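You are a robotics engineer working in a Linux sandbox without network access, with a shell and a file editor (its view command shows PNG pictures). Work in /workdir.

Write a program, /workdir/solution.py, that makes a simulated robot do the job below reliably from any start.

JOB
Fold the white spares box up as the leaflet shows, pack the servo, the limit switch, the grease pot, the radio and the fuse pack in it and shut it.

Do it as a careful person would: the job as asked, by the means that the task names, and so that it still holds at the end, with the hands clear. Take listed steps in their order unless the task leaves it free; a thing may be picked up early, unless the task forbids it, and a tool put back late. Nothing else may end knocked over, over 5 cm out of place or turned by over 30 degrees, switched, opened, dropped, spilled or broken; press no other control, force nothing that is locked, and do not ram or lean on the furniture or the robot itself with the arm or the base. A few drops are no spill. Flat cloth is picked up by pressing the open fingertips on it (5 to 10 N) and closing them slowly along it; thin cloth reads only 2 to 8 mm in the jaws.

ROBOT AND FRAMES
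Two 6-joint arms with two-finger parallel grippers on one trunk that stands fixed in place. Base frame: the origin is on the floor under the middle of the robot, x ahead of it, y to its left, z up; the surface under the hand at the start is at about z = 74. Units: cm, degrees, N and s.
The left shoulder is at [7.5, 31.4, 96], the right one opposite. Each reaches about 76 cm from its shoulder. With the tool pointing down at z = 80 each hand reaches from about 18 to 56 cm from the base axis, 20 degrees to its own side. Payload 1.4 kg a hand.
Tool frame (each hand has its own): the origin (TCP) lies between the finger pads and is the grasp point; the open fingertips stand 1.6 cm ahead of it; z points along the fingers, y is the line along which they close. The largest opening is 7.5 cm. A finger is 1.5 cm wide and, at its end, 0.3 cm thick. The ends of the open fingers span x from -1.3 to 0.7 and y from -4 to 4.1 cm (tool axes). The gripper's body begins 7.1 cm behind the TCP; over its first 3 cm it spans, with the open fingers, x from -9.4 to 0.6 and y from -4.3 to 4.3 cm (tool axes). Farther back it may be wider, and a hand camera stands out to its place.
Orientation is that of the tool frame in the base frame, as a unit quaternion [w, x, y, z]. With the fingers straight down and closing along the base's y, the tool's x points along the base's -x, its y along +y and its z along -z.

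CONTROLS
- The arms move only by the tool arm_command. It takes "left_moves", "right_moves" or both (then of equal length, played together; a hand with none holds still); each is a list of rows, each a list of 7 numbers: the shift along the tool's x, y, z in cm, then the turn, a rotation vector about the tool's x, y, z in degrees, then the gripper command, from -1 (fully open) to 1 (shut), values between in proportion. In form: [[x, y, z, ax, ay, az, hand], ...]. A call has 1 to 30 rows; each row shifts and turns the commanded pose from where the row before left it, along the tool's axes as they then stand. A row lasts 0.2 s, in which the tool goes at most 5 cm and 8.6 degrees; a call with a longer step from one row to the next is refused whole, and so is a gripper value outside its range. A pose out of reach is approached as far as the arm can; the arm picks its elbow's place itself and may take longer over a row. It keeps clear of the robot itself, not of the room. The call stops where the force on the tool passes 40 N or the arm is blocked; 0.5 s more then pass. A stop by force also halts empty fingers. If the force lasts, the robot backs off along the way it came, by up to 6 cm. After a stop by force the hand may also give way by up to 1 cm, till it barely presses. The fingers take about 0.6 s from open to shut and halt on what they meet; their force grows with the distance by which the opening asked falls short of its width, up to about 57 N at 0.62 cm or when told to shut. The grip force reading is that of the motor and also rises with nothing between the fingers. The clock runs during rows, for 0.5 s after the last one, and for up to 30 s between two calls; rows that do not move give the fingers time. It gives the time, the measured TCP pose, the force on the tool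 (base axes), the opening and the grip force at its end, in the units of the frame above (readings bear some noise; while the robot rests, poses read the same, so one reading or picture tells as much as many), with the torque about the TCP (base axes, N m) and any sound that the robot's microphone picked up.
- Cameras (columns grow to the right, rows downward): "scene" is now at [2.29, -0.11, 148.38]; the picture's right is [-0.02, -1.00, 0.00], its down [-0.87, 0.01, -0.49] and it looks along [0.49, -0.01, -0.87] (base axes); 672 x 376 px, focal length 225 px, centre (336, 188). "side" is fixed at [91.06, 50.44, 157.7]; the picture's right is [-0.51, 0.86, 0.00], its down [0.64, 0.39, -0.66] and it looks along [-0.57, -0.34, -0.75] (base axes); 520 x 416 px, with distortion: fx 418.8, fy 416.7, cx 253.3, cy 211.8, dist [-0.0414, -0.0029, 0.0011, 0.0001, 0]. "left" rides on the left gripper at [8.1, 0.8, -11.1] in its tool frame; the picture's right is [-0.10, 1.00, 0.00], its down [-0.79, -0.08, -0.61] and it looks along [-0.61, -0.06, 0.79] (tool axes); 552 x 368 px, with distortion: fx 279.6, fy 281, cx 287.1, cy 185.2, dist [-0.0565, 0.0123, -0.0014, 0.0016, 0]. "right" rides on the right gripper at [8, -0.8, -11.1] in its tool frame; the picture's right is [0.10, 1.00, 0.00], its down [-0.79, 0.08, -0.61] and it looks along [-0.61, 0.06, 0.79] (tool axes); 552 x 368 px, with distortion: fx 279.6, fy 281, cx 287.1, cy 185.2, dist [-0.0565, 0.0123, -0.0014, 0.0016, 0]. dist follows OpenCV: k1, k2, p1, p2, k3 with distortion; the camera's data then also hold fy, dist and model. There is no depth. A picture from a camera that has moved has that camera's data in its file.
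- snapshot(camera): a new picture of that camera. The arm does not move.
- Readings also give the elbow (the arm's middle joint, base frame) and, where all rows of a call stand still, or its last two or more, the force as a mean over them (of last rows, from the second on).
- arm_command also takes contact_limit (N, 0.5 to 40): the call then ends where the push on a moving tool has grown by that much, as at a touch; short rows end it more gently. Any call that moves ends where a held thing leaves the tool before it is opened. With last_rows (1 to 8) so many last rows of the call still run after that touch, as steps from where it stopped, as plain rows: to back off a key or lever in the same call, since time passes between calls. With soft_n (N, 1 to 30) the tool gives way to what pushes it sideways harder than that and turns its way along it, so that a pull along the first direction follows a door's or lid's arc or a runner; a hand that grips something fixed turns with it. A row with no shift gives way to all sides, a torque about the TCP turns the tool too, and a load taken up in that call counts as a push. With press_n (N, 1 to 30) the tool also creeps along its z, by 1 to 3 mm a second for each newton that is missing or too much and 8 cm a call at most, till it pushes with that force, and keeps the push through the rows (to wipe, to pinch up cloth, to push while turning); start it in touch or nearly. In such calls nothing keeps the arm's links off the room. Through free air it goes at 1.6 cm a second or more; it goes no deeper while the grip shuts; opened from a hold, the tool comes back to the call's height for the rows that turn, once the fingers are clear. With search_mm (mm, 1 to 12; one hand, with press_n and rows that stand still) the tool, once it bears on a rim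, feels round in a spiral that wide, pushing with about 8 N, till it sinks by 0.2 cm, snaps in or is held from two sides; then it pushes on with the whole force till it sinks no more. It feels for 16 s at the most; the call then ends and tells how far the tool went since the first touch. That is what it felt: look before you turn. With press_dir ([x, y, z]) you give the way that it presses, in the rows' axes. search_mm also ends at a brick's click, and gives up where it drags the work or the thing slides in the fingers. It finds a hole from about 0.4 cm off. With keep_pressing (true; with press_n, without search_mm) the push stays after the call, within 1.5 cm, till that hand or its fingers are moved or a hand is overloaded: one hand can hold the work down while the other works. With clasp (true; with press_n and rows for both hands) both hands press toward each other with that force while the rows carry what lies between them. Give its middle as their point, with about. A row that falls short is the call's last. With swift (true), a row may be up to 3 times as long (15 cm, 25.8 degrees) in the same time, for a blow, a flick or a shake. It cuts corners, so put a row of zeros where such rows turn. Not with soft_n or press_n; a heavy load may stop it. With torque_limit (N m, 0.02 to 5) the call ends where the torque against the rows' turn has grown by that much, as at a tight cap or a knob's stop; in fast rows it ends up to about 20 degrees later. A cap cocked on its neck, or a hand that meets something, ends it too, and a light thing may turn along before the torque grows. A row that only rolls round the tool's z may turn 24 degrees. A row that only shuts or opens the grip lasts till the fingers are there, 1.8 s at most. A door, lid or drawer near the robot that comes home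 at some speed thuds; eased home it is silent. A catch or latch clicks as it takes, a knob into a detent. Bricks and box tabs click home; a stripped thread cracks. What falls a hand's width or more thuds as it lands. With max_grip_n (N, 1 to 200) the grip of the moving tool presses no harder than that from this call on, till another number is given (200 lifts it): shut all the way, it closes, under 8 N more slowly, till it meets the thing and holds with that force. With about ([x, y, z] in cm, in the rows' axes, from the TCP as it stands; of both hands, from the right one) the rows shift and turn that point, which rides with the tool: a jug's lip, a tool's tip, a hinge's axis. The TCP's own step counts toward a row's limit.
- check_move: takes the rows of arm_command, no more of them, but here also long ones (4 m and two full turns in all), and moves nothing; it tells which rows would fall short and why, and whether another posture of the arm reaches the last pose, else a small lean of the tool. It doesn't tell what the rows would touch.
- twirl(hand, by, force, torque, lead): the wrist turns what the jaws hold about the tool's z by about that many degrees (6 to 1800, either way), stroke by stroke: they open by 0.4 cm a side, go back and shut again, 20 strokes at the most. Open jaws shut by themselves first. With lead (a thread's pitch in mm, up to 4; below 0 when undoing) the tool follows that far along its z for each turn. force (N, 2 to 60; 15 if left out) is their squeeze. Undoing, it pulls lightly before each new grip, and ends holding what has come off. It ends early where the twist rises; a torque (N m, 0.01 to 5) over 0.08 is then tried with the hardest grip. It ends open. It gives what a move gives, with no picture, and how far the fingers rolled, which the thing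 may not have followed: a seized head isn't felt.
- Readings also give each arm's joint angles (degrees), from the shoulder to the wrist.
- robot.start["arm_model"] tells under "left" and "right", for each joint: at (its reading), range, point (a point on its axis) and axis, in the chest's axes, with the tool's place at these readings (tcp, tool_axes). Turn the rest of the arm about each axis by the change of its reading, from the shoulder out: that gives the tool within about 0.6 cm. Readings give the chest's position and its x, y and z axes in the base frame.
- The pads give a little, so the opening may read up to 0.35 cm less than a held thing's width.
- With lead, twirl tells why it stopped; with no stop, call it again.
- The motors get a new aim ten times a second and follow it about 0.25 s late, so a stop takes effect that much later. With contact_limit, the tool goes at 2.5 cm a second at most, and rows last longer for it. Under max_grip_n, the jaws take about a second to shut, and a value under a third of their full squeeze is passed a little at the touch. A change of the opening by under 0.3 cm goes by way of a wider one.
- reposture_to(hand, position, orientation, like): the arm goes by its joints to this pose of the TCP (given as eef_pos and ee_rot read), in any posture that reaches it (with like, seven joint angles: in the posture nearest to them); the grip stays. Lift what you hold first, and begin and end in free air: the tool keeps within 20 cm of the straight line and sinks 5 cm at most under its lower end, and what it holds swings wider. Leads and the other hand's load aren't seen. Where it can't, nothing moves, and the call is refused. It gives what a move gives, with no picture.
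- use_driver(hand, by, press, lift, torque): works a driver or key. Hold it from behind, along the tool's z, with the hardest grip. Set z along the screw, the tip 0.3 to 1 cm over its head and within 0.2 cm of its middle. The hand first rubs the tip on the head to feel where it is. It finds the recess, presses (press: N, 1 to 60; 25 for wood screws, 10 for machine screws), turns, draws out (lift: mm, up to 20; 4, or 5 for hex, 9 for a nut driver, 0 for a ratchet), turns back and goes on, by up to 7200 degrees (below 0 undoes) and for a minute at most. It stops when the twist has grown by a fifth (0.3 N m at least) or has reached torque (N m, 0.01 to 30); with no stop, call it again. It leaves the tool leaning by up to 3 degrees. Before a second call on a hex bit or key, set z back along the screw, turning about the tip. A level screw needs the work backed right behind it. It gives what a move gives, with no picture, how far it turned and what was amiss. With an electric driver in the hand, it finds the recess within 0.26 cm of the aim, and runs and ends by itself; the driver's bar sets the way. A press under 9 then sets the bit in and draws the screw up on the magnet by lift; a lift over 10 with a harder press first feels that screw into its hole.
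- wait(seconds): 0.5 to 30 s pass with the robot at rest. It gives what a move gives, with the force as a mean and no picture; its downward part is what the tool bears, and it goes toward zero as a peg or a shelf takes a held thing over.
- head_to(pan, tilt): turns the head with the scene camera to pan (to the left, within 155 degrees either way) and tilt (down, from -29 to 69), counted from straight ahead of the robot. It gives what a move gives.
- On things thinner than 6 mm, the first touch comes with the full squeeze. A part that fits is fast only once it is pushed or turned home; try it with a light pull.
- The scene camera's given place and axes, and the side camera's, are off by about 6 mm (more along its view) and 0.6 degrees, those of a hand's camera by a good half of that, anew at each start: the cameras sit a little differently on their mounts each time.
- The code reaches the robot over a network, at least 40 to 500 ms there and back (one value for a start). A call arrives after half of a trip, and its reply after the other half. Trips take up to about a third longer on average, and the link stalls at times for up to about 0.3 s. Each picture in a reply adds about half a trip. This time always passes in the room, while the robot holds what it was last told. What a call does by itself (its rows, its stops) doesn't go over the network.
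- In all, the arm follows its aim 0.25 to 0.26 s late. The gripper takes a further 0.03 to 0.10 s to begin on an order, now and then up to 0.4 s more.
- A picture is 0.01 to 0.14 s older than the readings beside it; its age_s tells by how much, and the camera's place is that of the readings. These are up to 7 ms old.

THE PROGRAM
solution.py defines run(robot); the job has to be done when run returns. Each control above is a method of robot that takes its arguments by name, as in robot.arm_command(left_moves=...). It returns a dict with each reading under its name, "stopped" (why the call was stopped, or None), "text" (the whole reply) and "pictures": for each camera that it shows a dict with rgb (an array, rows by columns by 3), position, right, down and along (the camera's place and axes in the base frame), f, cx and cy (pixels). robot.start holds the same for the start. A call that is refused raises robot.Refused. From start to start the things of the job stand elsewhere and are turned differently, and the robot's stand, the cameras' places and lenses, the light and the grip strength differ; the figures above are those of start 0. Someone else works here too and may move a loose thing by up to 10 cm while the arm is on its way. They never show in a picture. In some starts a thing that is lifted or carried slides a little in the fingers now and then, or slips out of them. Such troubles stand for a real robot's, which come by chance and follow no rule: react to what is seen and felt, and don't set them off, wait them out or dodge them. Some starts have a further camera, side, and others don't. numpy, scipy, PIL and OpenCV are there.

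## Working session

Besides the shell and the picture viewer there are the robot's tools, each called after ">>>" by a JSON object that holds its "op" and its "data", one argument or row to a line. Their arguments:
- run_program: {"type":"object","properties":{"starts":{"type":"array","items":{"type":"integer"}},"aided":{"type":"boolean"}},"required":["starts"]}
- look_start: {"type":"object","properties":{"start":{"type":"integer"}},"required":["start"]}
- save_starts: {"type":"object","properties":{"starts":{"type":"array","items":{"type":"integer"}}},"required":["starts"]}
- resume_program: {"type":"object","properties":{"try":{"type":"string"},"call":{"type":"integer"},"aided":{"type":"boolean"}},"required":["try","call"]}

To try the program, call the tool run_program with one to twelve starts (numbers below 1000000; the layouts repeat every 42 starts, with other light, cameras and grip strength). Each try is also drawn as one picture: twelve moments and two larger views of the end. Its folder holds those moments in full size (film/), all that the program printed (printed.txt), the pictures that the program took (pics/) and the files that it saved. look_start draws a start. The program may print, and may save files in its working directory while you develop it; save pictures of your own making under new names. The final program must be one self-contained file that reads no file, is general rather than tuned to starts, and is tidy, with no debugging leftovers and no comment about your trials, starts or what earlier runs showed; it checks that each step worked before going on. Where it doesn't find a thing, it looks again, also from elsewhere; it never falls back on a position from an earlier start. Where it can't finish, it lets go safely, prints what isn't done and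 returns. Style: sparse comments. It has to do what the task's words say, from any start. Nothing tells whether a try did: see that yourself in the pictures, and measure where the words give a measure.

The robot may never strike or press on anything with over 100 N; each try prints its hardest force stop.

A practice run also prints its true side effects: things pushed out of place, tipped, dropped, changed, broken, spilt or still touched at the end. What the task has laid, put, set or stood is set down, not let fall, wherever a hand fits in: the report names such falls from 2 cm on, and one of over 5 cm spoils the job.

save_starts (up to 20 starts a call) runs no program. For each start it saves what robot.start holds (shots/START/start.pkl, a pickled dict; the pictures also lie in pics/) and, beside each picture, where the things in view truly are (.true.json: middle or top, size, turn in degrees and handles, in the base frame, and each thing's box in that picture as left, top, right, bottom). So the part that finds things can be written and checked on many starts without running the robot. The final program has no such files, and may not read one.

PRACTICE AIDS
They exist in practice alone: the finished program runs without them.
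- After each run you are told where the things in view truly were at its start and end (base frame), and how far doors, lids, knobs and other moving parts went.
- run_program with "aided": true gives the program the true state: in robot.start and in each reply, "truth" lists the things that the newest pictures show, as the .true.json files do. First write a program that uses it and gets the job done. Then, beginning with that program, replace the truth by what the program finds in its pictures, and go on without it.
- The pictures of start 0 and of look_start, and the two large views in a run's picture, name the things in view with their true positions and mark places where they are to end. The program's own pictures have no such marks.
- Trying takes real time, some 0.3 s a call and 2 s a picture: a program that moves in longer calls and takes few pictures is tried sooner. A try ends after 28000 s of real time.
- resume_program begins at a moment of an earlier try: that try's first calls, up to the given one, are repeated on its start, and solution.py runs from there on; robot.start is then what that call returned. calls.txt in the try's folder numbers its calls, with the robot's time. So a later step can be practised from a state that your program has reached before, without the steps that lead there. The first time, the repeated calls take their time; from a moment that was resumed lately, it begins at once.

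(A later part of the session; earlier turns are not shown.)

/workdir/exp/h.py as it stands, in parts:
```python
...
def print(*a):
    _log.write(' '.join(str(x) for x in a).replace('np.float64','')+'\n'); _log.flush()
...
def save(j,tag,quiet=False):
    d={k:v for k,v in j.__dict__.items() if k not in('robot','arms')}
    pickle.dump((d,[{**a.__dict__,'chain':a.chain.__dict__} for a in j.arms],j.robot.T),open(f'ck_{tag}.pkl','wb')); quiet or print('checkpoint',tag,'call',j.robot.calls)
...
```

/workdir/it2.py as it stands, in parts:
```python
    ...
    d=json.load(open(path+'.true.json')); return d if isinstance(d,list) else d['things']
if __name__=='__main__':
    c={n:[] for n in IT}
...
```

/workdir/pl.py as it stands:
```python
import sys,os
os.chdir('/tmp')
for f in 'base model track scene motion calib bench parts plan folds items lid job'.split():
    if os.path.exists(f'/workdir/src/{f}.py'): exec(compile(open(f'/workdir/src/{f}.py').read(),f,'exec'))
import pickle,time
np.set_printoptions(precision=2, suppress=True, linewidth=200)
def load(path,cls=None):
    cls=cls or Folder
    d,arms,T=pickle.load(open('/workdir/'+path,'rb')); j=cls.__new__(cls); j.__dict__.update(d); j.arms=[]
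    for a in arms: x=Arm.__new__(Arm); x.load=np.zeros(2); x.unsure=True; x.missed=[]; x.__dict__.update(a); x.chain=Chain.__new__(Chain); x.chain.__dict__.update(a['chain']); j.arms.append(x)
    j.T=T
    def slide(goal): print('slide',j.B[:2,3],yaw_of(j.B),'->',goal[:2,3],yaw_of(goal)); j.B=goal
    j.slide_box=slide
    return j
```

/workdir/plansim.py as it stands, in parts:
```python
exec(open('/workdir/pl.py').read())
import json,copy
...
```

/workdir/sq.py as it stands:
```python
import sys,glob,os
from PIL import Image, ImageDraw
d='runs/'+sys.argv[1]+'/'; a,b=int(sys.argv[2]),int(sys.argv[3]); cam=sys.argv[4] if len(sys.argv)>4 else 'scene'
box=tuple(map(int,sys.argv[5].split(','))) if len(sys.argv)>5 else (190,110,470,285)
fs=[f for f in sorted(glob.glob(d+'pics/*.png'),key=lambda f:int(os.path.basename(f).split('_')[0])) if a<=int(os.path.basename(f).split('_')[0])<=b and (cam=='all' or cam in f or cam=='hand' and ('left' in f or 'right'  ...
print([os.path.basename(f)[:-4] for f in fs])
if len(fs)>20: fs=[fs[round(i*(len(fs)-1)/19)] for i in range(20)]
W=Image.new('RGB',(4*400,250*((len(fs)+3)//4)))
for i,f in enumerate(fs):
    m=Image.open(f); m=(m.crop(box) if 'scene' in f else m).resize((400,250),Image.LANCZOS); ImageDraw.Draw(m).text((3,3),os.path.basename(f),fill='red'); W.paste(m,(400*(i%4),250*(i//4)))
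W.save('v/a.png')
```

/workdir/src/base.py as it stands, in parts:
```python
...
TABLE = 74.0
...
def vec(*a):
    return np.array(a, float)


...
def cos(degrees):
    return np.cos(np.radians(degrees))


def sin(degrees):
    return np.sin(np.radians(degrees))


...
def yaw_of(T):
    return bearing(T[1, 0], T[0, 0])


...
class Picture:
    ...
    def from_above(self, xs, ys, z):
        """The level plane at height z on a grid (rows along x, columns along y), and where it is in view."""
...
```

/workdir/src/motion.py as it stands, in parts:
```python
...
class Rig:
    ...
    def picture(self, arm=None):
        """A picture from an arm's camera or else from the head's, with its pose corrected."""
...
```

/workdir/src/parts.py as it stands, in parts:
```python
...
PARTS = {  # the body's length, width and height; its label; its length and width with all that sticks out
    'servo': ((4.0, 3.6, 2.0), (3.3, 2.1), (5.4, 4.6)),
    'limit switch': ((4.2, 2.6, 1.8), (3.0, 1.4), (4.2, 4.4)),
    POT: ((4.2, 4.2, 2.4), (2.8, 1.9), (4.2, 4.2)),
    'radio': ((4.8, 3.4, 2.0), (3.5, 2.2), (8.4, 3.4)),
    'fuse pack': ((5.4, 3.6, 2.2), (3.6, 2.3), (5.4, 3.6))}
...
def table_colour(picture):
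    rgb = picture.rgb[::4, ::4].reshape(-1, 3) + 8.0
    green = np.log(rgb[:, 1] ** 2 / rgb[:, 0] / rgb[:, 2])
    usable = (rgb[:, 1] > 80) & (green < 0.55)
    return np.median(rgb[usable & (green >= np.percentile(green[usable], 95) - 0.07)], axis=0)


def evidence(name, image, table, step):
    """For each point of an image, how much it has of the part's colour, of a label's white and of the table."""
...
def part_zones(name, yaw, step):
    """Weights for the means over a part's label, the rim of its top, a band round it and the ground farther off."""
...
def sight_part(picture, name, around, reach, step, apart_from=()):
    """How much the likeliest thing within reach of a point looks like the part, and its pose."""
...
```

View /workdir/v/ends.png

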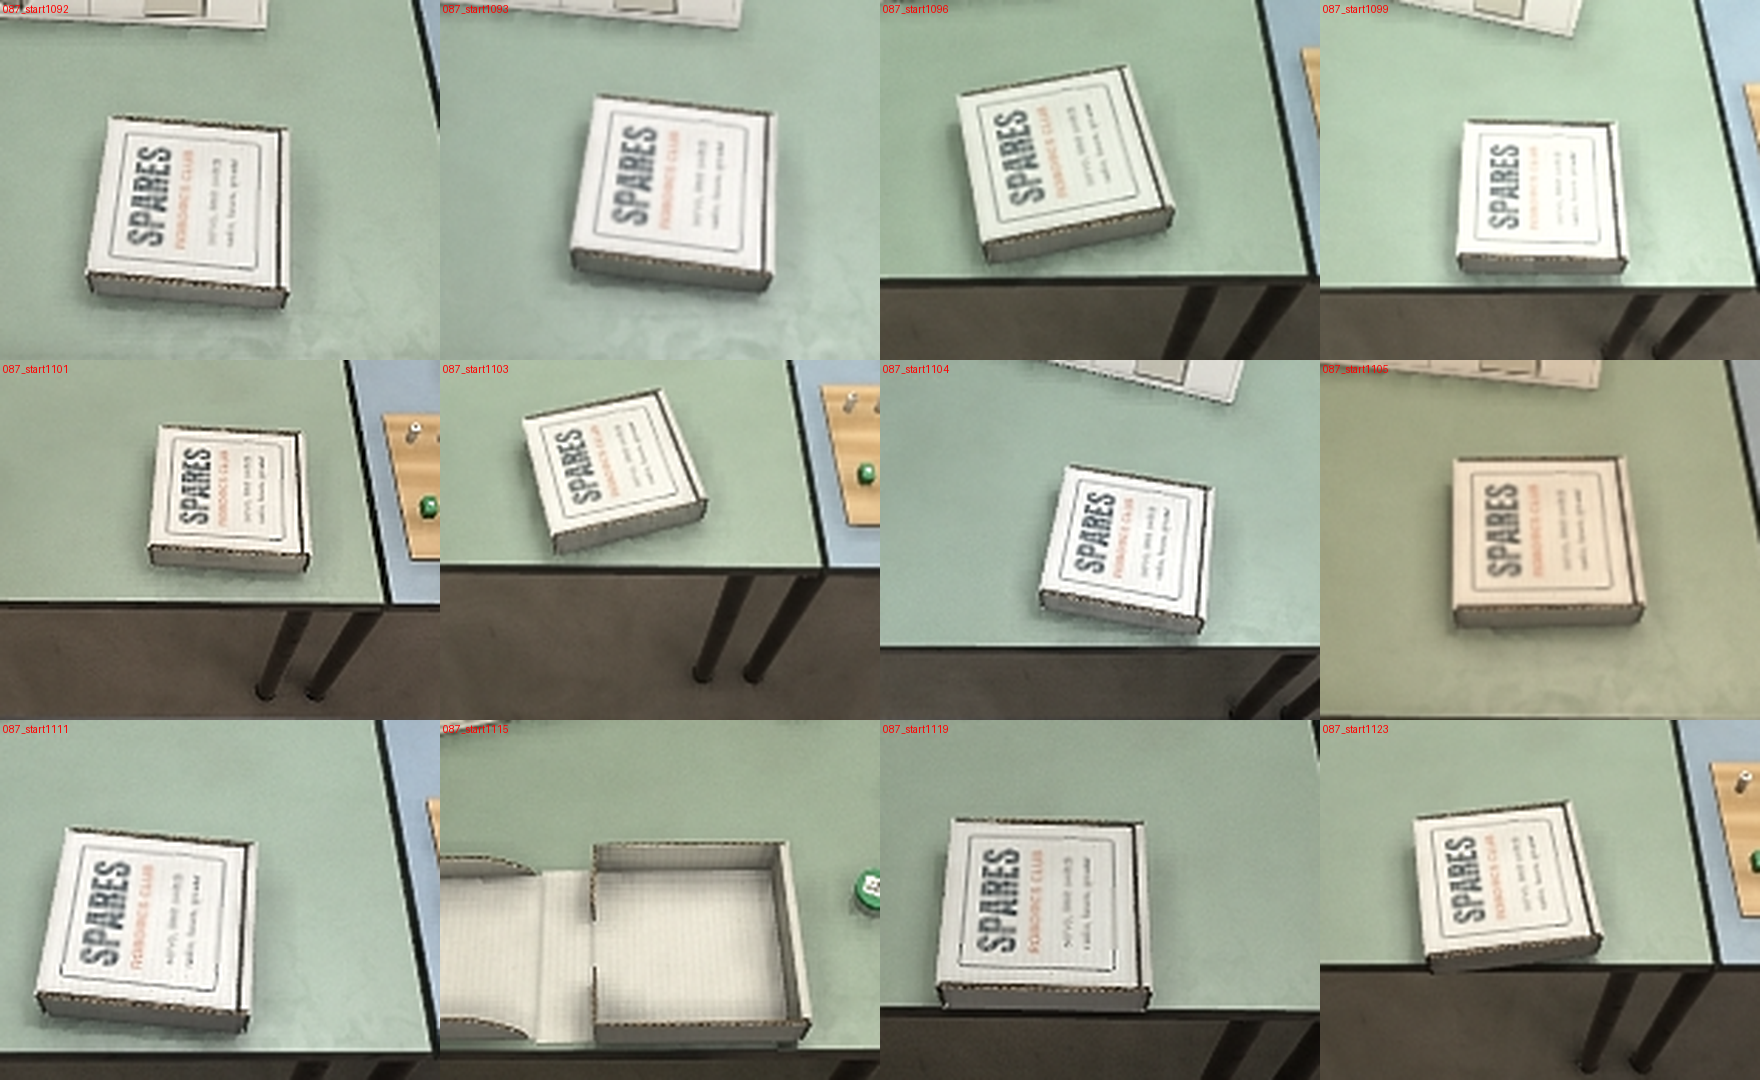

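```bash
cd /workdir && python3 sq.py 087_start1115 718 822 all 150,20,520,250
```

```text
['718_scene', '721_right', '723_right', '725_right', '727_right', '729_right', '731_right', '741_right', '752_right', '755_right', '757_right', '772_scene', '773_scene', '774_scene', '775_scene', '776_scene', '777_scene', '779_right', '781_right', '783_right', '785_right', '793_right', '806_right', '808_right', '818_right', '820_right', '822_right']
```

View /workdir/v/a.png

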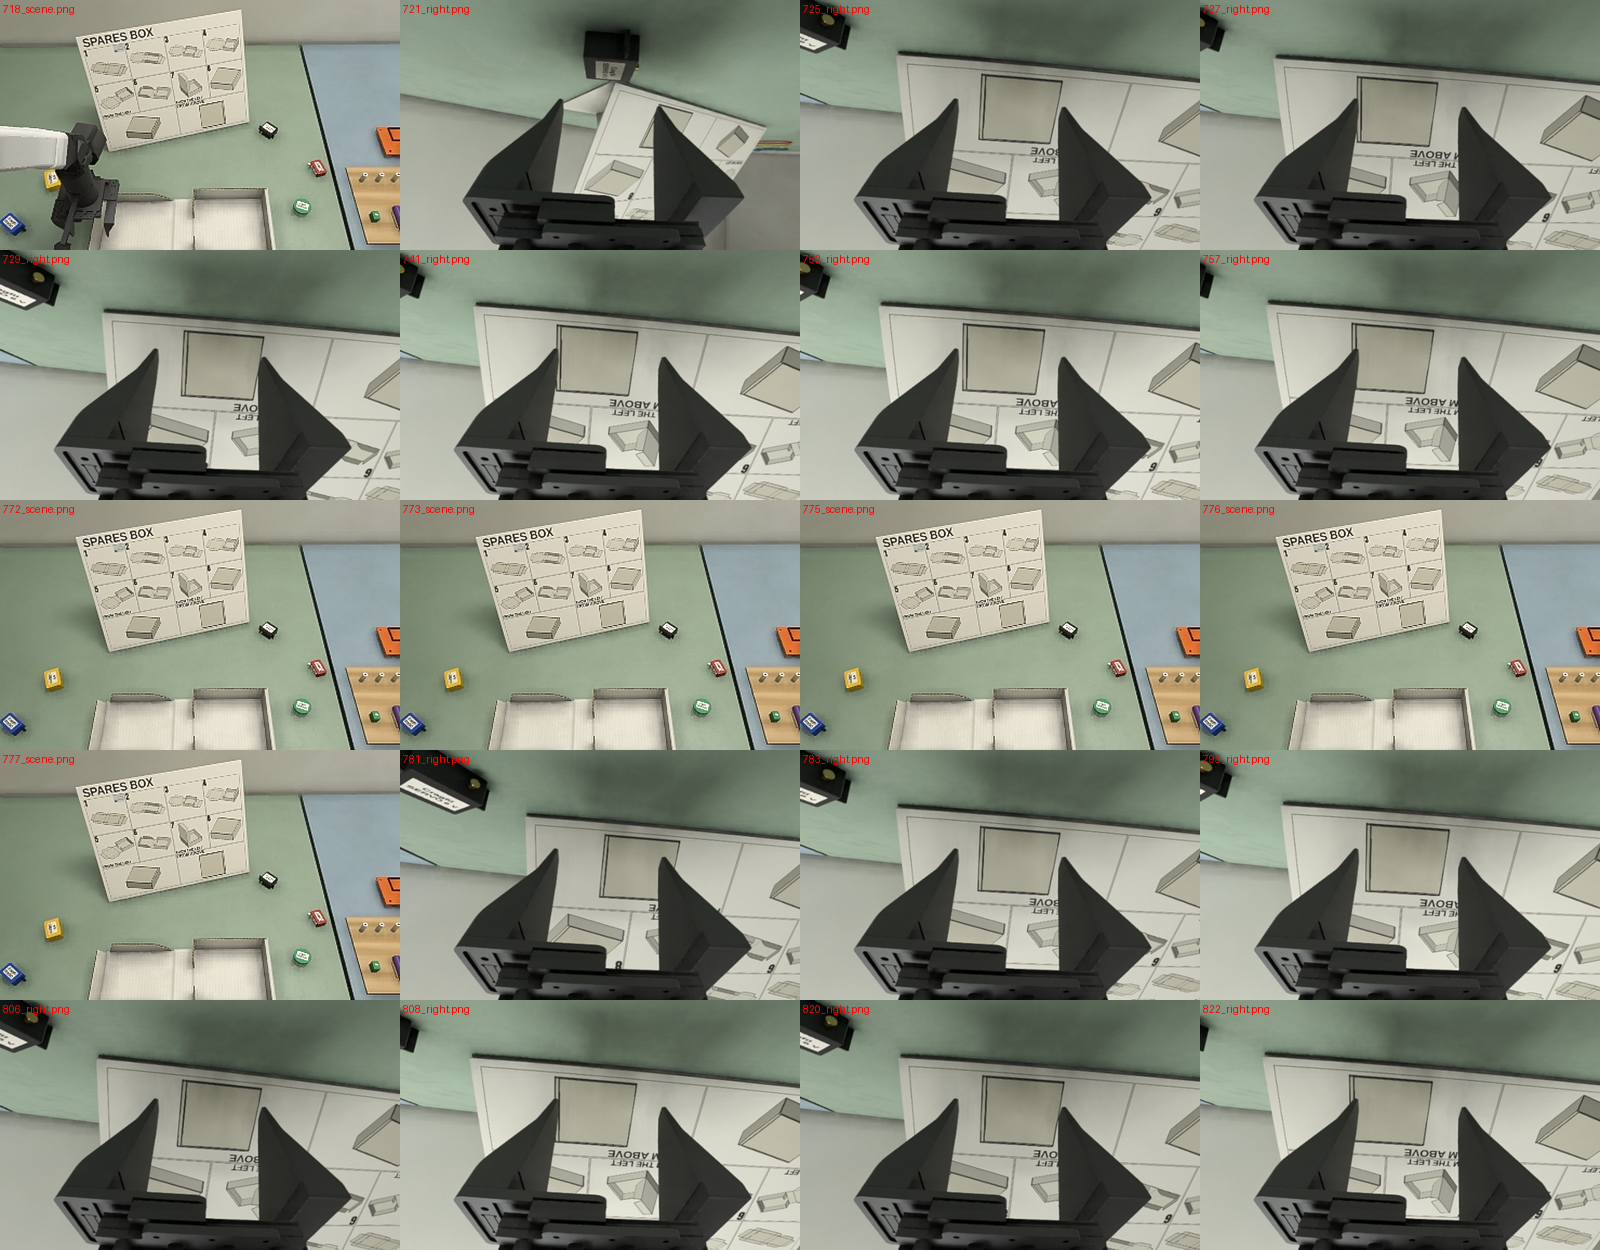

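```bash
cd /workdir && cat > /tmp/cl.py <<'E'
exec(open('/workdir/pl.py').read())
import json
from PIL import Image
def pic(f):
    d=json.load(open(f.replace('.png','.json'))); d['rgb']=np.array(Image.open(f).convert('RGB')); return Picture(d)
if __name__=='__main__':
  ims=[]
  for n in (721,723,725,729,741,779,781,844):
    p=pic(f'/workdir/runs/087_start1115/pics/{n}_right.png')
    c=vec(67.3,-18.6,TABLE)
    m,P=sight_part(p,'servo',c,12,0.15); m2,P2=sight_part(p,'servo',c,3,0.15)
    m3,P3=sight_part(p,'servo',c+(0,10,0),8,0.15)
    print(n,round(m,2),P[:2,3],yaw_of(P),'| near',round(m2,2),P2[:2,3],yaw_of(P2),'| leaflet',round(m3,2),P3[:2,3],yaw_of(P3),table_colour(p))
    xs,ys=(v+np.arange(-16,16,0.15) for v in c[:2]+(0,5))
    im,seen=p.from_above(xs,ys,TABLE+2.0); col,wh,gr=evidence('servo',im,table_colour(p),0.15)
    ims.append(np.concatenate([im.astype(np.uint8),(np.dstack([col,wh,gr])*seen[...,None]*255).astype(np.uint8)],0))
  Image.fromarray(np.concatenate(ims,1)).save('/workdir/v/a.png')
E
python3 /tmp/cl.py; grep -n "def from_above" -A16 src/base.py
```

```text
721 0.56 [ 70.5 -13.3] 104.0 | near 0.56 [ 68.55 -17.05] 44.0 | leaflet 0.55 [ 70.45 -13.25] 100.0 [140.  157.  137.5]
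723 0.63 [ 67.5 -18.1] 32.0 | near 0.63 [ 67.5 -18.1] 32.0 | leaflet 0.55 [68.8 -3.8] 96.00000000000001 [112.  127.  109.5]
725 0.5 [ 69. -10.] 96.00000000000001 | near 0.29 [ 67.35 -17.8 ] 140.0 | leaflet 0.5 [71.65 -3.2 ] 96.00000000000001 [111. 126. 109.]
729 0.51 [69.15 -9.55] 100.0 | near 0.4 [ 67.05 -17.35] 20.0 | leaflet 0.64 [68.5 -3.5] 96.00000000000001 [118. 134. 115.]
741 0.53 [68.85 -9.55] 100.0 | near -0.0 [ 60.3 -25.6] 176.0 | leaflet 0.64 [68.2 -3.8] 96.00000000000001 [121. 137. 119.]
779 0.64 [ 68.4 -17.2] 44.0 | near 0.65 [ 68.4 -17.2] 44.0 | leaflet 0.54 [ 70.45 -13.25] 100.0 [141. 159. 139.]
781 0.6 [ 67.5  -18.25] 40.0 | near 0.6 [ 67.5  -18.25] 40.0 | leaflet 0.53 [68.8 -3.8] 96.00000000000001 [116. 131. 113.]
844 0.69 [ 68.4  -17.35] 44.0 | near 0.69 [ 68.4  -17.35] 44.0 | leaflet 0.53 [ 70.45 -13.55] 100.0 [137. 154. 135.]
182:    def from_above(self, xs, ys, z):
183-        """The level plane at height z on a grid (rows along x, columns along y), and where it is in view."""
184-        X = np.stack([*np.meshgrid(xs, ys, indexing='ij'), np.full((len(xs), len(ys)), z)], -1)
185-        C = apply(inv(self.T), X)
186-        uv = self.pixels(C).astype(np.float32)
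187-        h, w = self.rgb.shape[:2]
188-        seen = (C[..., 2] > 1) & (uv > 0).all(-1) & (uv < (w - 1, h - 1)).all(-1)
189-        return cv2.remap(self.rgb, uv, None, cv2.INTER_LINEAR).astype(np.float32), seen
```

View /workdir/v/a.png

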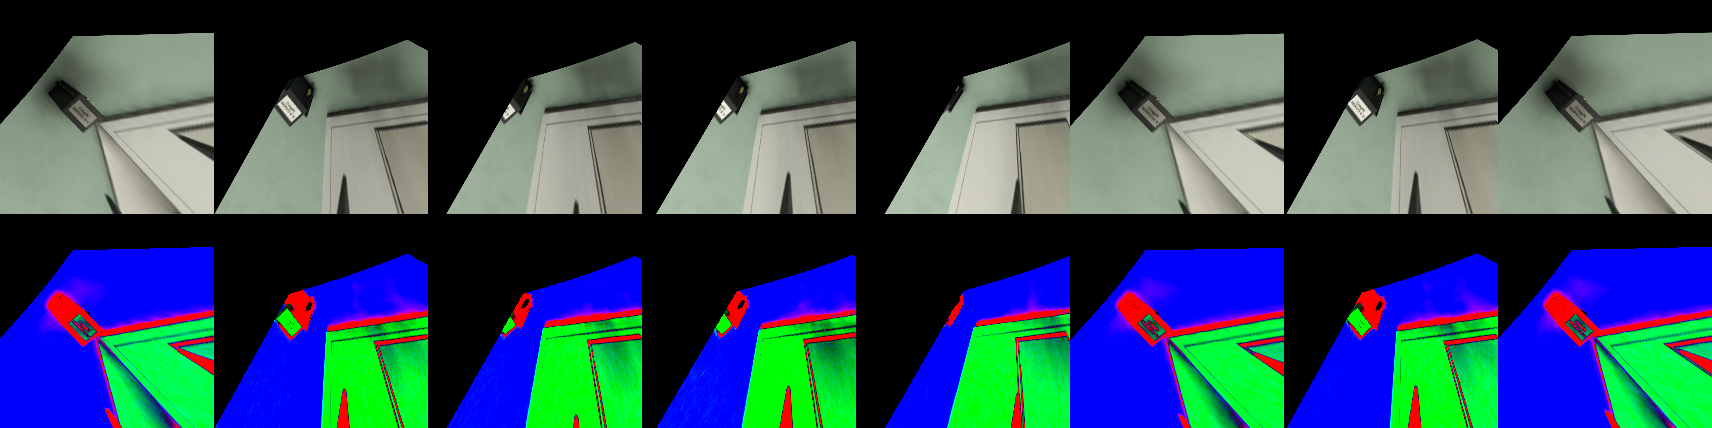

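```bash
cd /workdir && grep -h "close .* servo" runs/0[78]*/log.txt | awk '{print $6}' | sort -n | awk '{a[NR]=$1} END{for(i=1;i<=NR;i++) if(i<25||i%20==0) printf "%s ",a[i]; print "n="NR}'; grep "close " runs/0[78]*/log.txt | awk '{for(i=1;i<=NF;i++) if($i=="merit" && $(i+1)<0.85) print}' | cut -c1-190 | tail -30; nproc
cat > /tmp/cl2.py <<'E'
exec(open('/tmp/cl.py').read().split("if __name__")[0])
import glob,re
from multiprocessing import Pool
def sight2(picture,name,around,reach,step):
    xs, ys = (c + np.arange(-reach - 4, reach + 4, step) for c in around[:2])
    image, seen = picture.from_above(xs, ys, around[2] + PARTS[name][0][2])
    colour, white, ground = (e * seen for e in evidence(name, image, table_colour(picture), step))
    allowed = np.hypot(xs[:, None] - around[0], ys - around[1]) < reach
    found=[];found2=[]
    for yaw in np.arange(0,180,6):
        label, rim, band, _ = part_zones(name, yaw, step)
        own, pale = cv2.filter2D(colour, -1, rim - (label + band) / 2), cv2.filter2D(white, -1, label - rim)
        merit = (own + np.minimum(pale, own) - (0.13 + 2 * np.maximum(0.25 - pale, 0)))
        x,y=np.mgrid[-int(5.5 / step):int(5.5 / step) + 1, -int(5.5 / step):int(5.5 / step) + 1]
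        lop=np.abs(cv2.filter2D(colour,-1,2*rim*np.sign(y*cos(yaw)-x*sin(yaw))))
        for f,m in ((found,merit),(found2,merit-np.maximum(lop-0.3,0))):
            m=m*allowed; i,j=np.unravel_index(m.argmax(),m.shape); f.append((round(float(m[i,j]),2),round(float(xs[i]),1),round(float(ys[j]),1),round(float(lop[i,j]),2)))
    return max(found),max(found2)
def job(f):
    cv2.setNumThreads(1)
    p=pic(f); c=p.T[:3,3]; d=p.T[:3,2]
    t=min((c[2]-TABLE)/max(-d[2],0.2),18); a=c+t*d; a[2]=TABLE
    return f,sight2(p,'servo',a,13,0.15)
if __name__=='__main__':
    fs=[]
    for d in sorted(glob.glob('/workdir/runs/087_*')):
        h=sorted([f for f in glob.glob(d+'/pics/*.png') if 'scene' not in f and 'side' not in f],key=lambda f:int(os.path.basename(f).split('_')[0]))
        fs+=h[-30:] if '1115' not in d else h[-42:-20]
    with Pool(os.cpu_count()) as P: R=P.map(job,fs)
    for f,(a,b) in R:
        if a[0]>0.42 and (a[0]<0.9 or a[0]-b[0]>0.1): print(f[23:27],os.path.basename(f),a,b)
    print(len(R),'strong',sum(a[0]>=0.9 for f,(a,b) in R))
E
time python3 /tmp/cl2.py
```

```text
0.32 0.46 0.46 0.46 0.47 0.47 0.48 0.48 0.51 0.52 0.56 0.63 0.95 0.96 0.99 1.02 1.05 1.06 1.10 1.15 1.15 1.15 1.16 1.17 1.23 1.31 1.39 1.47 1.56 n=123
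runs/076_start16/log.txt:[1346] close right fuse pack merit 0.74 (32.8,25.5,56) exp (32.8,25.3,52) true [31.4, 23.8, 75.1] yaw -124.0 tilt 0 box(-4.1,44.5)
runs/076_start2/log.txt:[1136] close right limit switch merit 0.79 (45.5,-8.9,84) exp (45.3,-9.1,86) true [45.5, -8.3, 75.2] yaw 85.0 tilt 0 box(4.3,-4.0)
runs/076_start33/log.txt:[757] close right limit switch merit 0.69 (45.5,14.5,176) exp (45.5,13.3,175) true [46.0, 14.0, 75.2] yaw 173.0 tilt 0 box(-4.8,4.4)
runs/076_start4/log.txt:[953] close right servo merit 0.51 (42.1,7.0,88) exp (36.5,-1.8,91) true [40.2, -13.8, 75.0] yaw 18.0 tilt 0 box(-1.2,-16.3)
runs/076_start4/log.txt:[1042] close left fuse pack merit 0.82 (66.9,45.2,64) exp (66.7,45.4,60) true [66.1, 46.6, 75.1] yaw -115.0 tilt 0 box(26.0,43.7)
runs/076_start4/log.txt:[1054] close left fuse pack merit 0.77 (59.3,42.3,60) exp (59.4,42.4,64) true [58.5, 43.8, 75.1] yaw -117.0 tilt 0 box(18.3,41.0)
runs/076_start6/log.txt:[806] close left radio merit 0.82 (65.9,21.7,36) exp (64.3,20.6,52) true [67.7, 21.6, 75.0] yaw 35.0 tilt 0 box(27.5,21.5)
runs/076_start9/log.txt:[843] close right limit switch merit 0.49 (48.8,-7.7,0) exp (48.8,-7.6,-177) true [48.9, -8.4, 75.2] yaw 0.0 tilt 0 box(4.4,-5.5)
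runs/078_start45/log.txt:[741] close right limit switch merit 0.58 (41.0,-9.5,80) exp (40.6,-10.0,79) true [40.6, -8.7, 75.2] yaw 79.0 tilt 0 box(3.9,-3.5)
runs/078_start61/log.txt:[820] close left grease pot merit 0.01 (29.7,-20.3,0) exp (36.1,-10.3,165) true [31.0, -14.9, 1.2] yaw -12.0 tilt 180 box(-4.4,-14.6)
runs/078_start66/log.txt:[706] close right servo merit 0.32 (31.7,-11.7,4) exp (32.1,-18.7,105) true [19.7, -17.4, 2.1] yaw -128.0 tilt 90 box(-19.2,-12.2)
runs/078_start66/log.txt:[713] close right servo merit 0.47 (67.6,-2.7,76) exp (67.1,-5.2,75) true [19.7, -17.4, 2.1] yaw -128.0 tilt 90 box(-19.2,-12.2)
runs/078_start66/log.txt:[720] close right servo merit 0.48 (65.4,-11.6,76) exp (66.8,-5.8,75) true [19.7, -17.4, 2.1] yaw -128.0 tilt 90 box(-19.2,-12.2)
runs/078_start66/log.txt:[727] close right servo merit 0.46 (65.5,-10.7,76) exp (67.1,-4.6,75) true [19.7, -17.4, 2.1] yaw -128.0 tilt 90 box(-19.2,-12.2)
runs/078_start66/log.txt:[734] close right servo merit 0.48 (67.6,-2.6,76) exp (66.8,-5.8,75) true [19.7, -17.4, 2.1] yaw -128.0 tilt 90 box(-19.2,-12.2)
runs/078_start66/log.txt:[741] close right servo merit 0.47 (67.5,-2.9,76) exp (66.8,-5.8,75) true [19.7, -17.4, 2.1] yaw -128.0 tilt 90 box(-19.2,-12.2)
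runs/078_start66/log.txt:[748] close right servo merit 0.46 (65.2,-12.0,76) exp (66.8,-6.1,75) true [19.7, -17.4, 2.1] yaw -128.0 tilt 90 box(-19.2,-12.2)
runs/078_start66/log.txt:[755] close right servo merit 0.46 (67.5,-3.0,76) exp (66.8,-6.1,75) true [19.7, -17.4, 2.1] yaw -128.0 tilt 90 box(-19.2,-12.2)
runs/078_start69/log.txt:[750] close right limit switch merit 0.69 (42.7,-5.2,76) exp (42.2,-5.8,-100) true [42.8, -5.0, 75.2] yaw 78.0 tilt 0 box(4.7,-2.9)
runs/078_start81/log.txt:[767] close left fuse pack merit 0.09 (31.7,5.4,88) exp (34.5,3.5,-93) true [40.0, 50.0, 75.1] yaw 51.0 tilt 0 box(-2.4,51.4)
runs/079_start61/log.txt:[353] close right grease pot merit 0.44 (32.4,-4.9,68) exp (36.1,-10.5,165) true [31.9, -5.1, 75.2] yaw 164.0 tilt 0 box(-16.1,-9.6)
runs/079_start66/log.txt:[832] close left radio merit 0.78 (35.2,41.8,28) exp (35.9,41.9,30) true [34.8, 42.5, 75.0] yaw -151.0 tilt 0 box(-9.5,43.2)
runs/079_start75/log.txt:[774] close right limit switch merit 0.70 (47.5,17.4,80) exp (47.1,16.0,-94) true [48.4, 17.1, 75.2] yaw -96.0 tilt 0 box(-4.8,3.8)
runs/079_start75/log.txt:[789] close right grease pot merit 0.75 (62.9,-19.7,160) exp (62.7,-18.5,165) true [63.9, -18.4, 75.2] yaw -21.0 tilt 0 box(-22.9,34.6)
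runs/080_start102/log.txt:[864] close left servo merit 0.56 (65.0,10.8,84) exp (65.3,10.3,90) true [35.2, -25.4, 75.0] yaw -156.0 tilt 0 box(0.6,-18.4)
runs/080_start102/log.txt:[890] close left servo merit 0.63 (73.2,4.1,152) exp (65.0,10.8,84) true [38.0, -31.3, 75.0] yaw -158.0 tilt 0 box(-3.7,-12.3)
runs/084_start9/log.txt:[59] close right limit switch merit 0.28 (68.3,-14.2,168) exp (59.1,-20.1,76) true [74.2, -16.5, 74.9] yaw -106.0 tilt 0 box(6.9,-35.2)
runs/085_start51/log.txt:[59] close right limit switch merit 0.20 (68.1,-14.5,0) exp (59.0,-20.0,72) true [74.0, -16.6, 74.9] yaw -107.0 tilt 0 box(6.9,-35.2)
runs/085_start9/log.txt:[60] close right limit switch merit 0.28 (68.0,-14.2,168) exp (58.8,-19.9,76) true [74.3, -16.5, 74.9] yaw -106.0 tilt 0 box(7.0,-35.2)
runs/085_start93/log.txt:[59] close right limit switch merit 0.25 (68.8,-13.4,168) exp (59.3,-19.5,76) true [74.2, -16.5, 74.9] yaw -107.0 tilt 0 box(6.7,-35.5)
2
1092 820_left.png (0.49, 47.7, 25.7, 0.43) (0.42, 47.6, 25.7, 0.29)
1092 847_right.png (0.64, 42.0, -7.7, 0.13) (0.64, 42.0, -7.7, 0.13)
1092 898_right.png (0.48, 42.9, -11.7, 0.13) (0.48, 42.9, -11.7, 0.13)
1092 900_right.png (0.47, 42.9, -11.7, 0.13) (0.47, 42.9, -11.7, 0.13)
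1092 903_left.png (0.5, 64.4, 29.9, 0.03) (0.5, 64.4, 29.9, 0.03)
1092 913_left.png (0.73, 31.3, -6.7, 0.14) (0.73, 31.3, -6.7, 0.14)
1092 948_left.png (0.76, 31.5, -7.4, 0.02) (0.76, 31.5, -7.4, 0.02)
1092 950_left.png (0.75, 31.4, -7.5, 0.09) (0.75, 31.4, -7.5, 0.09)
1093 852_left.png (0.46, 46.8, 22.5, 0.27) (0.46, 46.8, 22.5, 0.27)
1093 873_left.png (0.46, 46.8, 22.3, 0.42) (0.46, 46.6, 22.4, 0.29)
1093 907_left.png (0.46, 36.7, 28.0, 0.77) (0.3, 36.3, 28.1, 0.29)
1093 930_right.png (0.83, 41.9, -24.4, 0.04) (0.83, 41.9, -24.4, 0.04)
1093 937_right.png (0.49, 32.5, 0.4, 0.41) (0.47, 32.6, 0.5, 0.31)
1093 979_right.png (0.58, 50.2, -0.3, 0.01) (0.58, 50.2, -0.3, 0.01)
1093 997_left.png (0.43, 44.0, 46.4, 0.65) (0.15, 43.4, 45.8, 0.18)
1093 1013_left.png (0.6, 44.0, -7.4, 0.31) (0.59, 44.0, -7.4, 0.31)
1093 1015_left.png (0.6, 44.0, -7.4, 0.31) (0.6, 44.0, -7.4, 0.31)
1096 805_right.png (0.73, 37.2, -14.1, 0.06) (0.73, 37.2, -14.1, 0.06)
1096 810_right.png (0.49, 41.7, -9.0, 0.29) (0.49, 41.7, -9.0, 0.29)
1096 844_right.png (0.43, 51.6, -5.8, 0.57) (0.32, 49.7, -8.8, 0.31)
1096 863_right.png (0.59, 38.9, -3.5, 0.7) (0.33, 47.1, -8.3, 0.33)
1096 865_right.png (0.59, 38.9, -3.4, 0.69) (0.34, 47.0, -8.3, 0.31)
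1096 910_left.png (0.8, 38.8, -5.7, 0.1) (0.8, 38.8, -5.7, 0.1)
1096 920_left.png (0.59, 36.7, -2.1, 0.17) (0.59, 36.7, -2.1, 0.17)
1096 922_left.png (0.59, 36.7, -2.1, 0.18) (0.59, 36.7, -2.1, 0.18)
1099 697_left.png (0.43, 32.3, 32.3, 0.77) (0.26, 42.5, 27.9, 0.3)
1099 713_left.png (0.45, 32.1, 29.7, 0.84) (0.27, 31.5, 29.7, 0.3)
1099 759_right.png (0.61, 42.6, -10.8, 0.25) (0.61, 42.6, -10.8, 0.25)
1099 773_right.png (0.58, 48.8, -31.7, 0.75) (0.16, 49.4, -31.9, 0.69)
1099 802_right.png (0.61, 33.3, -9.6, 0.14) (0.61, 33.3, -9.6, 0.14)
1099 812_right.png (0.52, 33.3, -9.6, 0.07) (0.52, 33.3, -9.6, 0.07)
1099 814_right.png (0.53, 33.3, -9.6, 0.07) (0.53, 33.3, -9.6, 0.07)
1099 827_left.png (0.46, 33.7, -8.7, 0.19) (0.46, 33.7, -8.7, 0.19)
1099 829_left.png (0.45, 44.5, -4.2, 0.45) (0.44, 33.7, -8.7, 0.21)
1099 841_left.png (0.46, 44.3, -4.1, 0.44) (0.39, 44.3, -3.9, 0.36)
1099 851_left.png (0.75, 33.8, -8.9, 0.19) (0.75, 33.8, -8.9, 0.19)
1099 853_left.png (0.75, 33.6, -8.8, 0.05) (0.75, 33.6, -8.8, 0.05)
1099 871_left.png (0.45, 36.1, -2.0, 0.09) (0.45, 36.1, -2.0, 0.09)
1099 873_left.png (0.46, 36.1, -2.3, 0.01) (0.46, 36.1, -2.3, 0.01)
1101 965_right.png (0.61, 71.6, -8.6, 0.71) (0.34, 71.8, -8.9, 0.3)
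1101 973_right.png (0.5, 67.2, -9.4, 0.76) (0.21, 67.2, -9.7, 0.09)
1101 975_right.png (0.52, 68.0, -9.0, 0.78) (0.19, 68.1, -9.3, 0.11)
1101 994_right.png (0.58, 47.9, -15.8, 0.36) (0.56, 47.6, -15.8, 0.3)
1101 996_right.png (0.59, 47.9, -15.8, 0.36) (0.57, 47.6, -15.8, 0.31)
1101 998_right.png (0.51, 47.2, -15.5, 0.36) (0.49, 48.2, -15.6, 0.3)
1101 1000_right.png (0.47, 35.9, -15.1, 0.74) (0.34, 47.3, -15.4, 0.28)
1101 1008_right.png (0.6, 39.8, -9.1, 0.61) (0.35, 39.6, -9.1, 0.08)
1101 1018_right.png (0.57, 39.9, -8.9, 0.68) (0.38, 49.5, -15.6, 0.13)
1101 1020_right.png (0.58, 40.0, -9.0, 0.68) (0.4, 49.3, -15.5, 0.06)
1101 1040_left.png (0.52, 43.5, -12.2, 0.75) (0.21, 46.2, -4.5, 0.3)
1101 1042_left.png (0.52, 43.5, -12.3, 0.75) (0.21, 46.2, -4.5, 0.31)
1101 1062_left.png (0.71, 40.2, -13.4, 0.49) (0.69, 40.2, -13.9, 0.12)
1101 1064_left.png (0.71, 40.2, -13.4, 0.49) (0.68, 40.2, -13.9, 0.12)
1103 811_right.png (0.56, 63.3, 9.3, 0.08) (0.56, 63.3, 9.3, 0.08)
1103 871_right.png (0.46, 56.5, -28.3, 0.33) (0.44, 56.6, -28.3, 0.32)
1103 873_right.png (0.47, 56.5, -28.3, 0.28) (0.47, 56.5, -28.3, 0.28)
1103 881_right.png (0.51, 44.8, -1.9, 0.75) (0.34, 42.8, -2.6, 0.27)
1103 945_left.png (0.57, 42.4, -2.1, 0.12) (0.57, 42.4, -2.1, 0.12)
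1103 947_left.png (0.57, 42.4, -2.2, 0.12) (0.57, 42.4, -2.2, 0.12)
1104 737_left.png (0.5, 34.8, 21.8, 0.3) (0.5, 34.8, 21.8, 0.3)
1104 793_left.png (0.43, 39.5, 25.2, 0.84) (0.28, 50.0, 18.6, 0.3)
1104 820_right.png (0.78, 42.6, -13.1, 0.06) (0.78, 42.6, -13.1, 0.06)
1104 882_left.png (0.73, 42.5, -17.1, 0.26) (0.73, 42.5, -17.1, 0.26)
1104 892_left.png (0.64, 42.5, -16.7, 0.08) (0.64, 42.5, -16.7, 0.08)
1104 894_left.png (0.65, 42.5, -17.0, 0.1) (0.65, 42.5, -17.0, 0.1)
1104 905_left.png (0.49, 35.6, -2.5, 0.14) (0.49, 35.6, -2.5, 0.14)
1104 915_left.png (0.72, 41.7, -18.0, 0.12) (0.72, 41.7, -18.0, 0.12)
1104 917_left.png (0.73, 41.7, -18.1, 0.1) (0.73, 41.7, -18.1, 0.1)
1105 669_right.png (0.54, 47.5, -3.0, 0.24) (0.54, 47.5, -3.0, 0.24)
1105 810_right.png (0.71, 21.5, -22.1, 0.03) (0.71, 21.5, -22.1, 0.03)
1105 827_right.png (0.81, 36.2, -8.8, 0.76) (0.4, 49.2, 2.8, 0.13)
1105 829_right.png (0.81, 36.2, -8.8, 0.76) (0.42, 49.2, 2.8, 0.12)
1105 839_left.png (0.44, 44.6, -7.7, 0.65) (0.29, 47.0, -7.5, 0.31)
1105 849_left.png (0.86, 36.6, -12.9, 0.07) (0.86, 36.6, -12.9, 0.07)
1105 851_left.png (0.87, 36.6, -12.9, 0.05) (0.87, 36.6, -12.9, 0.05)
1105 869_left.png (0.55, 34.1, -8.8, 0.1) (0.55, 34.1, -8.8, 0.1)
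1105 871_left.png (0.54, 34.1, -8.9, 0.08) (0.54, 34.1, -8.9, 0.08)
1111 779_left.png (0.69, 30.0, 2.2, 0.39) (0.65, 30.0, 2.3, 0.31)
1111 850_right.png (0.5, 33.3, 3.4, 0.69) (0.36, 33.9, 6.6, 0.29)
1111 864_right.png (0.87, 69.3, -5.3, 0.37) (0.8, 69.3, -5.3, 0.37)
1111 886_right.png (0.53, 33.7, -3.7, 0.03) (0.53, 33.7, -3.7, 0.03)
1111 903_right.png (0.56, 33.5, -2.6, 0.71) (0.47, 43.9, -10.4, 0.11)
1111 905_right.png (0.57, 33.5, -2.6, 0.71) (0.47, 43.9, -10.4, 0.13)
1111 915_left.png (0.82, 33.0, -3.4, 0.09) (0.82, 33.0, -3.4, 0.09)
1111 928_left.png (0.55, 31.9, 0.4, 0.18) (0.55, 31.9, 0.4, 0.18)
1111 930_left.png (0.55, 31.9, 0.4, 0.17) (0.55, 31.9, 0.4, 0.17)
1111 933_left.png (0.45, 35.3, 32.6, 0.0) (0.45, 35.3, 32.6, 0.0)
1111 941_left.png (0.49, 40.4, 3.4, 0.45) (0.47, 43.1, 7.3, 0.0)
1111 951_left.png (0.89, 33.0, -3.6, 0.04) (0.89, 33.0, -3.6, 0.04)
1115 721_right.png (0.55, 70.4, -13.3, 0.66) (0.55, 68.5, -17.0, 0.05)
1115 723_right.png (0.76, 67.6, -18.1, 0.17) (0.76, 67.6, -18.1, 0.17)
1115 725_right.png (0.49, 71.6, -3.3, 0.63) (0.38, 68.6, -3.9, 0.08)
1115 727_right.png (0.62, 68.1, -3.6, 0.2) (0.62, 68.1, -3.6, 0.2)
1115 729_right.png (0.64, 68.5, -3.5, 0.05) (0.64, 68.5, -3.5, 0.05)
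1115 731_right.png (0.53, 68.4, -9.2, 0.81) (0.33, 68.3, -3.9, 0.1)
1115 741_right.png (0.65, 68.3, -3.9, 0.08) (0.65, 68.3, -3.9, 0.08)
1115 752_right.png (0.71, 68.4, -3.9, 0.1) (0.71, 68.4, -3.9, 0.1)
1115 755_right.png (0.68, 68.6, -3.8, 0.02) (0.68, 68.6, -3.8, 0.02)
1115 757_right.png (0.54, 68.5, -9.5, 0.79) (0.37, 68.2, -4.0, 0.01)
1115 779_right.png (0.59, 68.4, -17.3, 0.02) (0.59, 68.4, -17.3, 0.02)
1115 781_right.png (0.74, 67.5, -18.2, 0.22) (0.74, 67.5, -18.2, 0.22)
1115 783_right.png (0.51, 71.8, -3.2, 0.63) (0.33, 72.1, -3.7, 0.15)
1115 785_right.png (0.58, 68.3, -3.9, 0.18) (0.58, 68.3, -3.9, 0.18)
1115 793_right.png (0.73, 68.4, -3.7, 0.05) (0.73, 68.4, -3.7, 0.05)
1115 806_right.png (0.62, 68.6, -3.9, 0.03) (0.62, 68.6, -3.9, 0.03)
1115 808_right.png (0.53, 68.5, -9.3, 0.81) (0.29, 72.0, -4.0, 0.19)
1115 818_right.png (0.71, 68.1, -3.5, 0.28) (0.71, 68.1, -3.5, 0.28)
1115 820_right.png (0.65, 68.5, -3.5, 0.11) (0.65, 68.5, -3.5, 0.11)
1115 822_right.png (0.53, 68.5, -9.3, 0.81) (0.26, 68.3, -5.4, 0.28)
1119 730_right.png (0.6, 45.3, -3.7, 0.0) (0.6, 45.3, -3.7, 0.0)
1119 784_right.png (0.46, 35.4, -2.9, 0.62) (0.4, 40.8, -5.3, 0.24)
1119 800_left.png (0.48, 64.5, 35.9, 0.24) (0.48, 64.5, 35.9, 0.24)
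1119 820_left.png (0.45, 30.7, -8.1, 0.41) (0.36, 30.7, -8.3, 0.39)
1119 830_left.png (0.85, 35.5, -5.5, 0.08) (0.85, 35.5, -5.5, 0.08)
1119 832_left.png (0.85, 35.5, -5.5, 0.07) (0.85, 35.5, -5.5, 0.07)
1119 842_left.png (0.69, 35.4, -4.6, 0.01) (0.69, 35.4, -4.6, 0.01)
1119 852_left.png (0.59, 36.3, 7.6, 0.14) (0.59, 36.3, 7.6, 0.14)
1119 854_left.png (0.6, 36.3, 7.8, 0.03) (0.6, 36.3, 7.8, 0.03)
1123 729_left.png (0.47, 34.2, 32.1, 0.51) (0.26, 34.2, 32.1, 0.51)
1123 741_right.png (0.46, 45.4, -1.1, 0.5) (0.41, 43.6, -1.1, 0.22)
1123 755_right.png (0.48, 79.2, -4.3, 0.74) (0.47, 74.1, -2.5, 0.07)
1123 768_right.png (0.46, 52.6, -26.7, 0.52) (0.3, 54.7, -27.0, 0.33)
1123 788_right.png (0.46, 46.5, -0.3, 0.53) (0.31, 41.6, -6.5, 0.31)
1123 790_right.png (0.46, 46.5, -0.5, 0.54) (0.3, 41.6, -6.5, 0.31)
1123 819_left.png (0.43, 47.7, -4.0, 0.67) (0.22, 42.5, -6.4, 0.05)
1123 829_left.png (0.69, 36.4, -7.5, 0.01) (0.69, 36.4, -7.5, 0.01)
1123 831_left.png (0.7, 36.3, -7.5, 0.02) (0.7, 36.3, -7.5, 0.02)
1123 839_left.png (0.56, 35.3, 6.2, 0.01) (0.56, 35.3, 6.2, 0.01)
1123 849_left.png (0.58, 35.3, 6.3, 0.17) (0.58, 35.3, 6.3, 0.17)
1123 851_left.png (0.58, 35.3, 6.3, 0.18) (0.58, 35.3, 6.3, 0.18)
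352 strong 87
real	0m58.465s
user	1m52.516s
sys	0m1.795s
```

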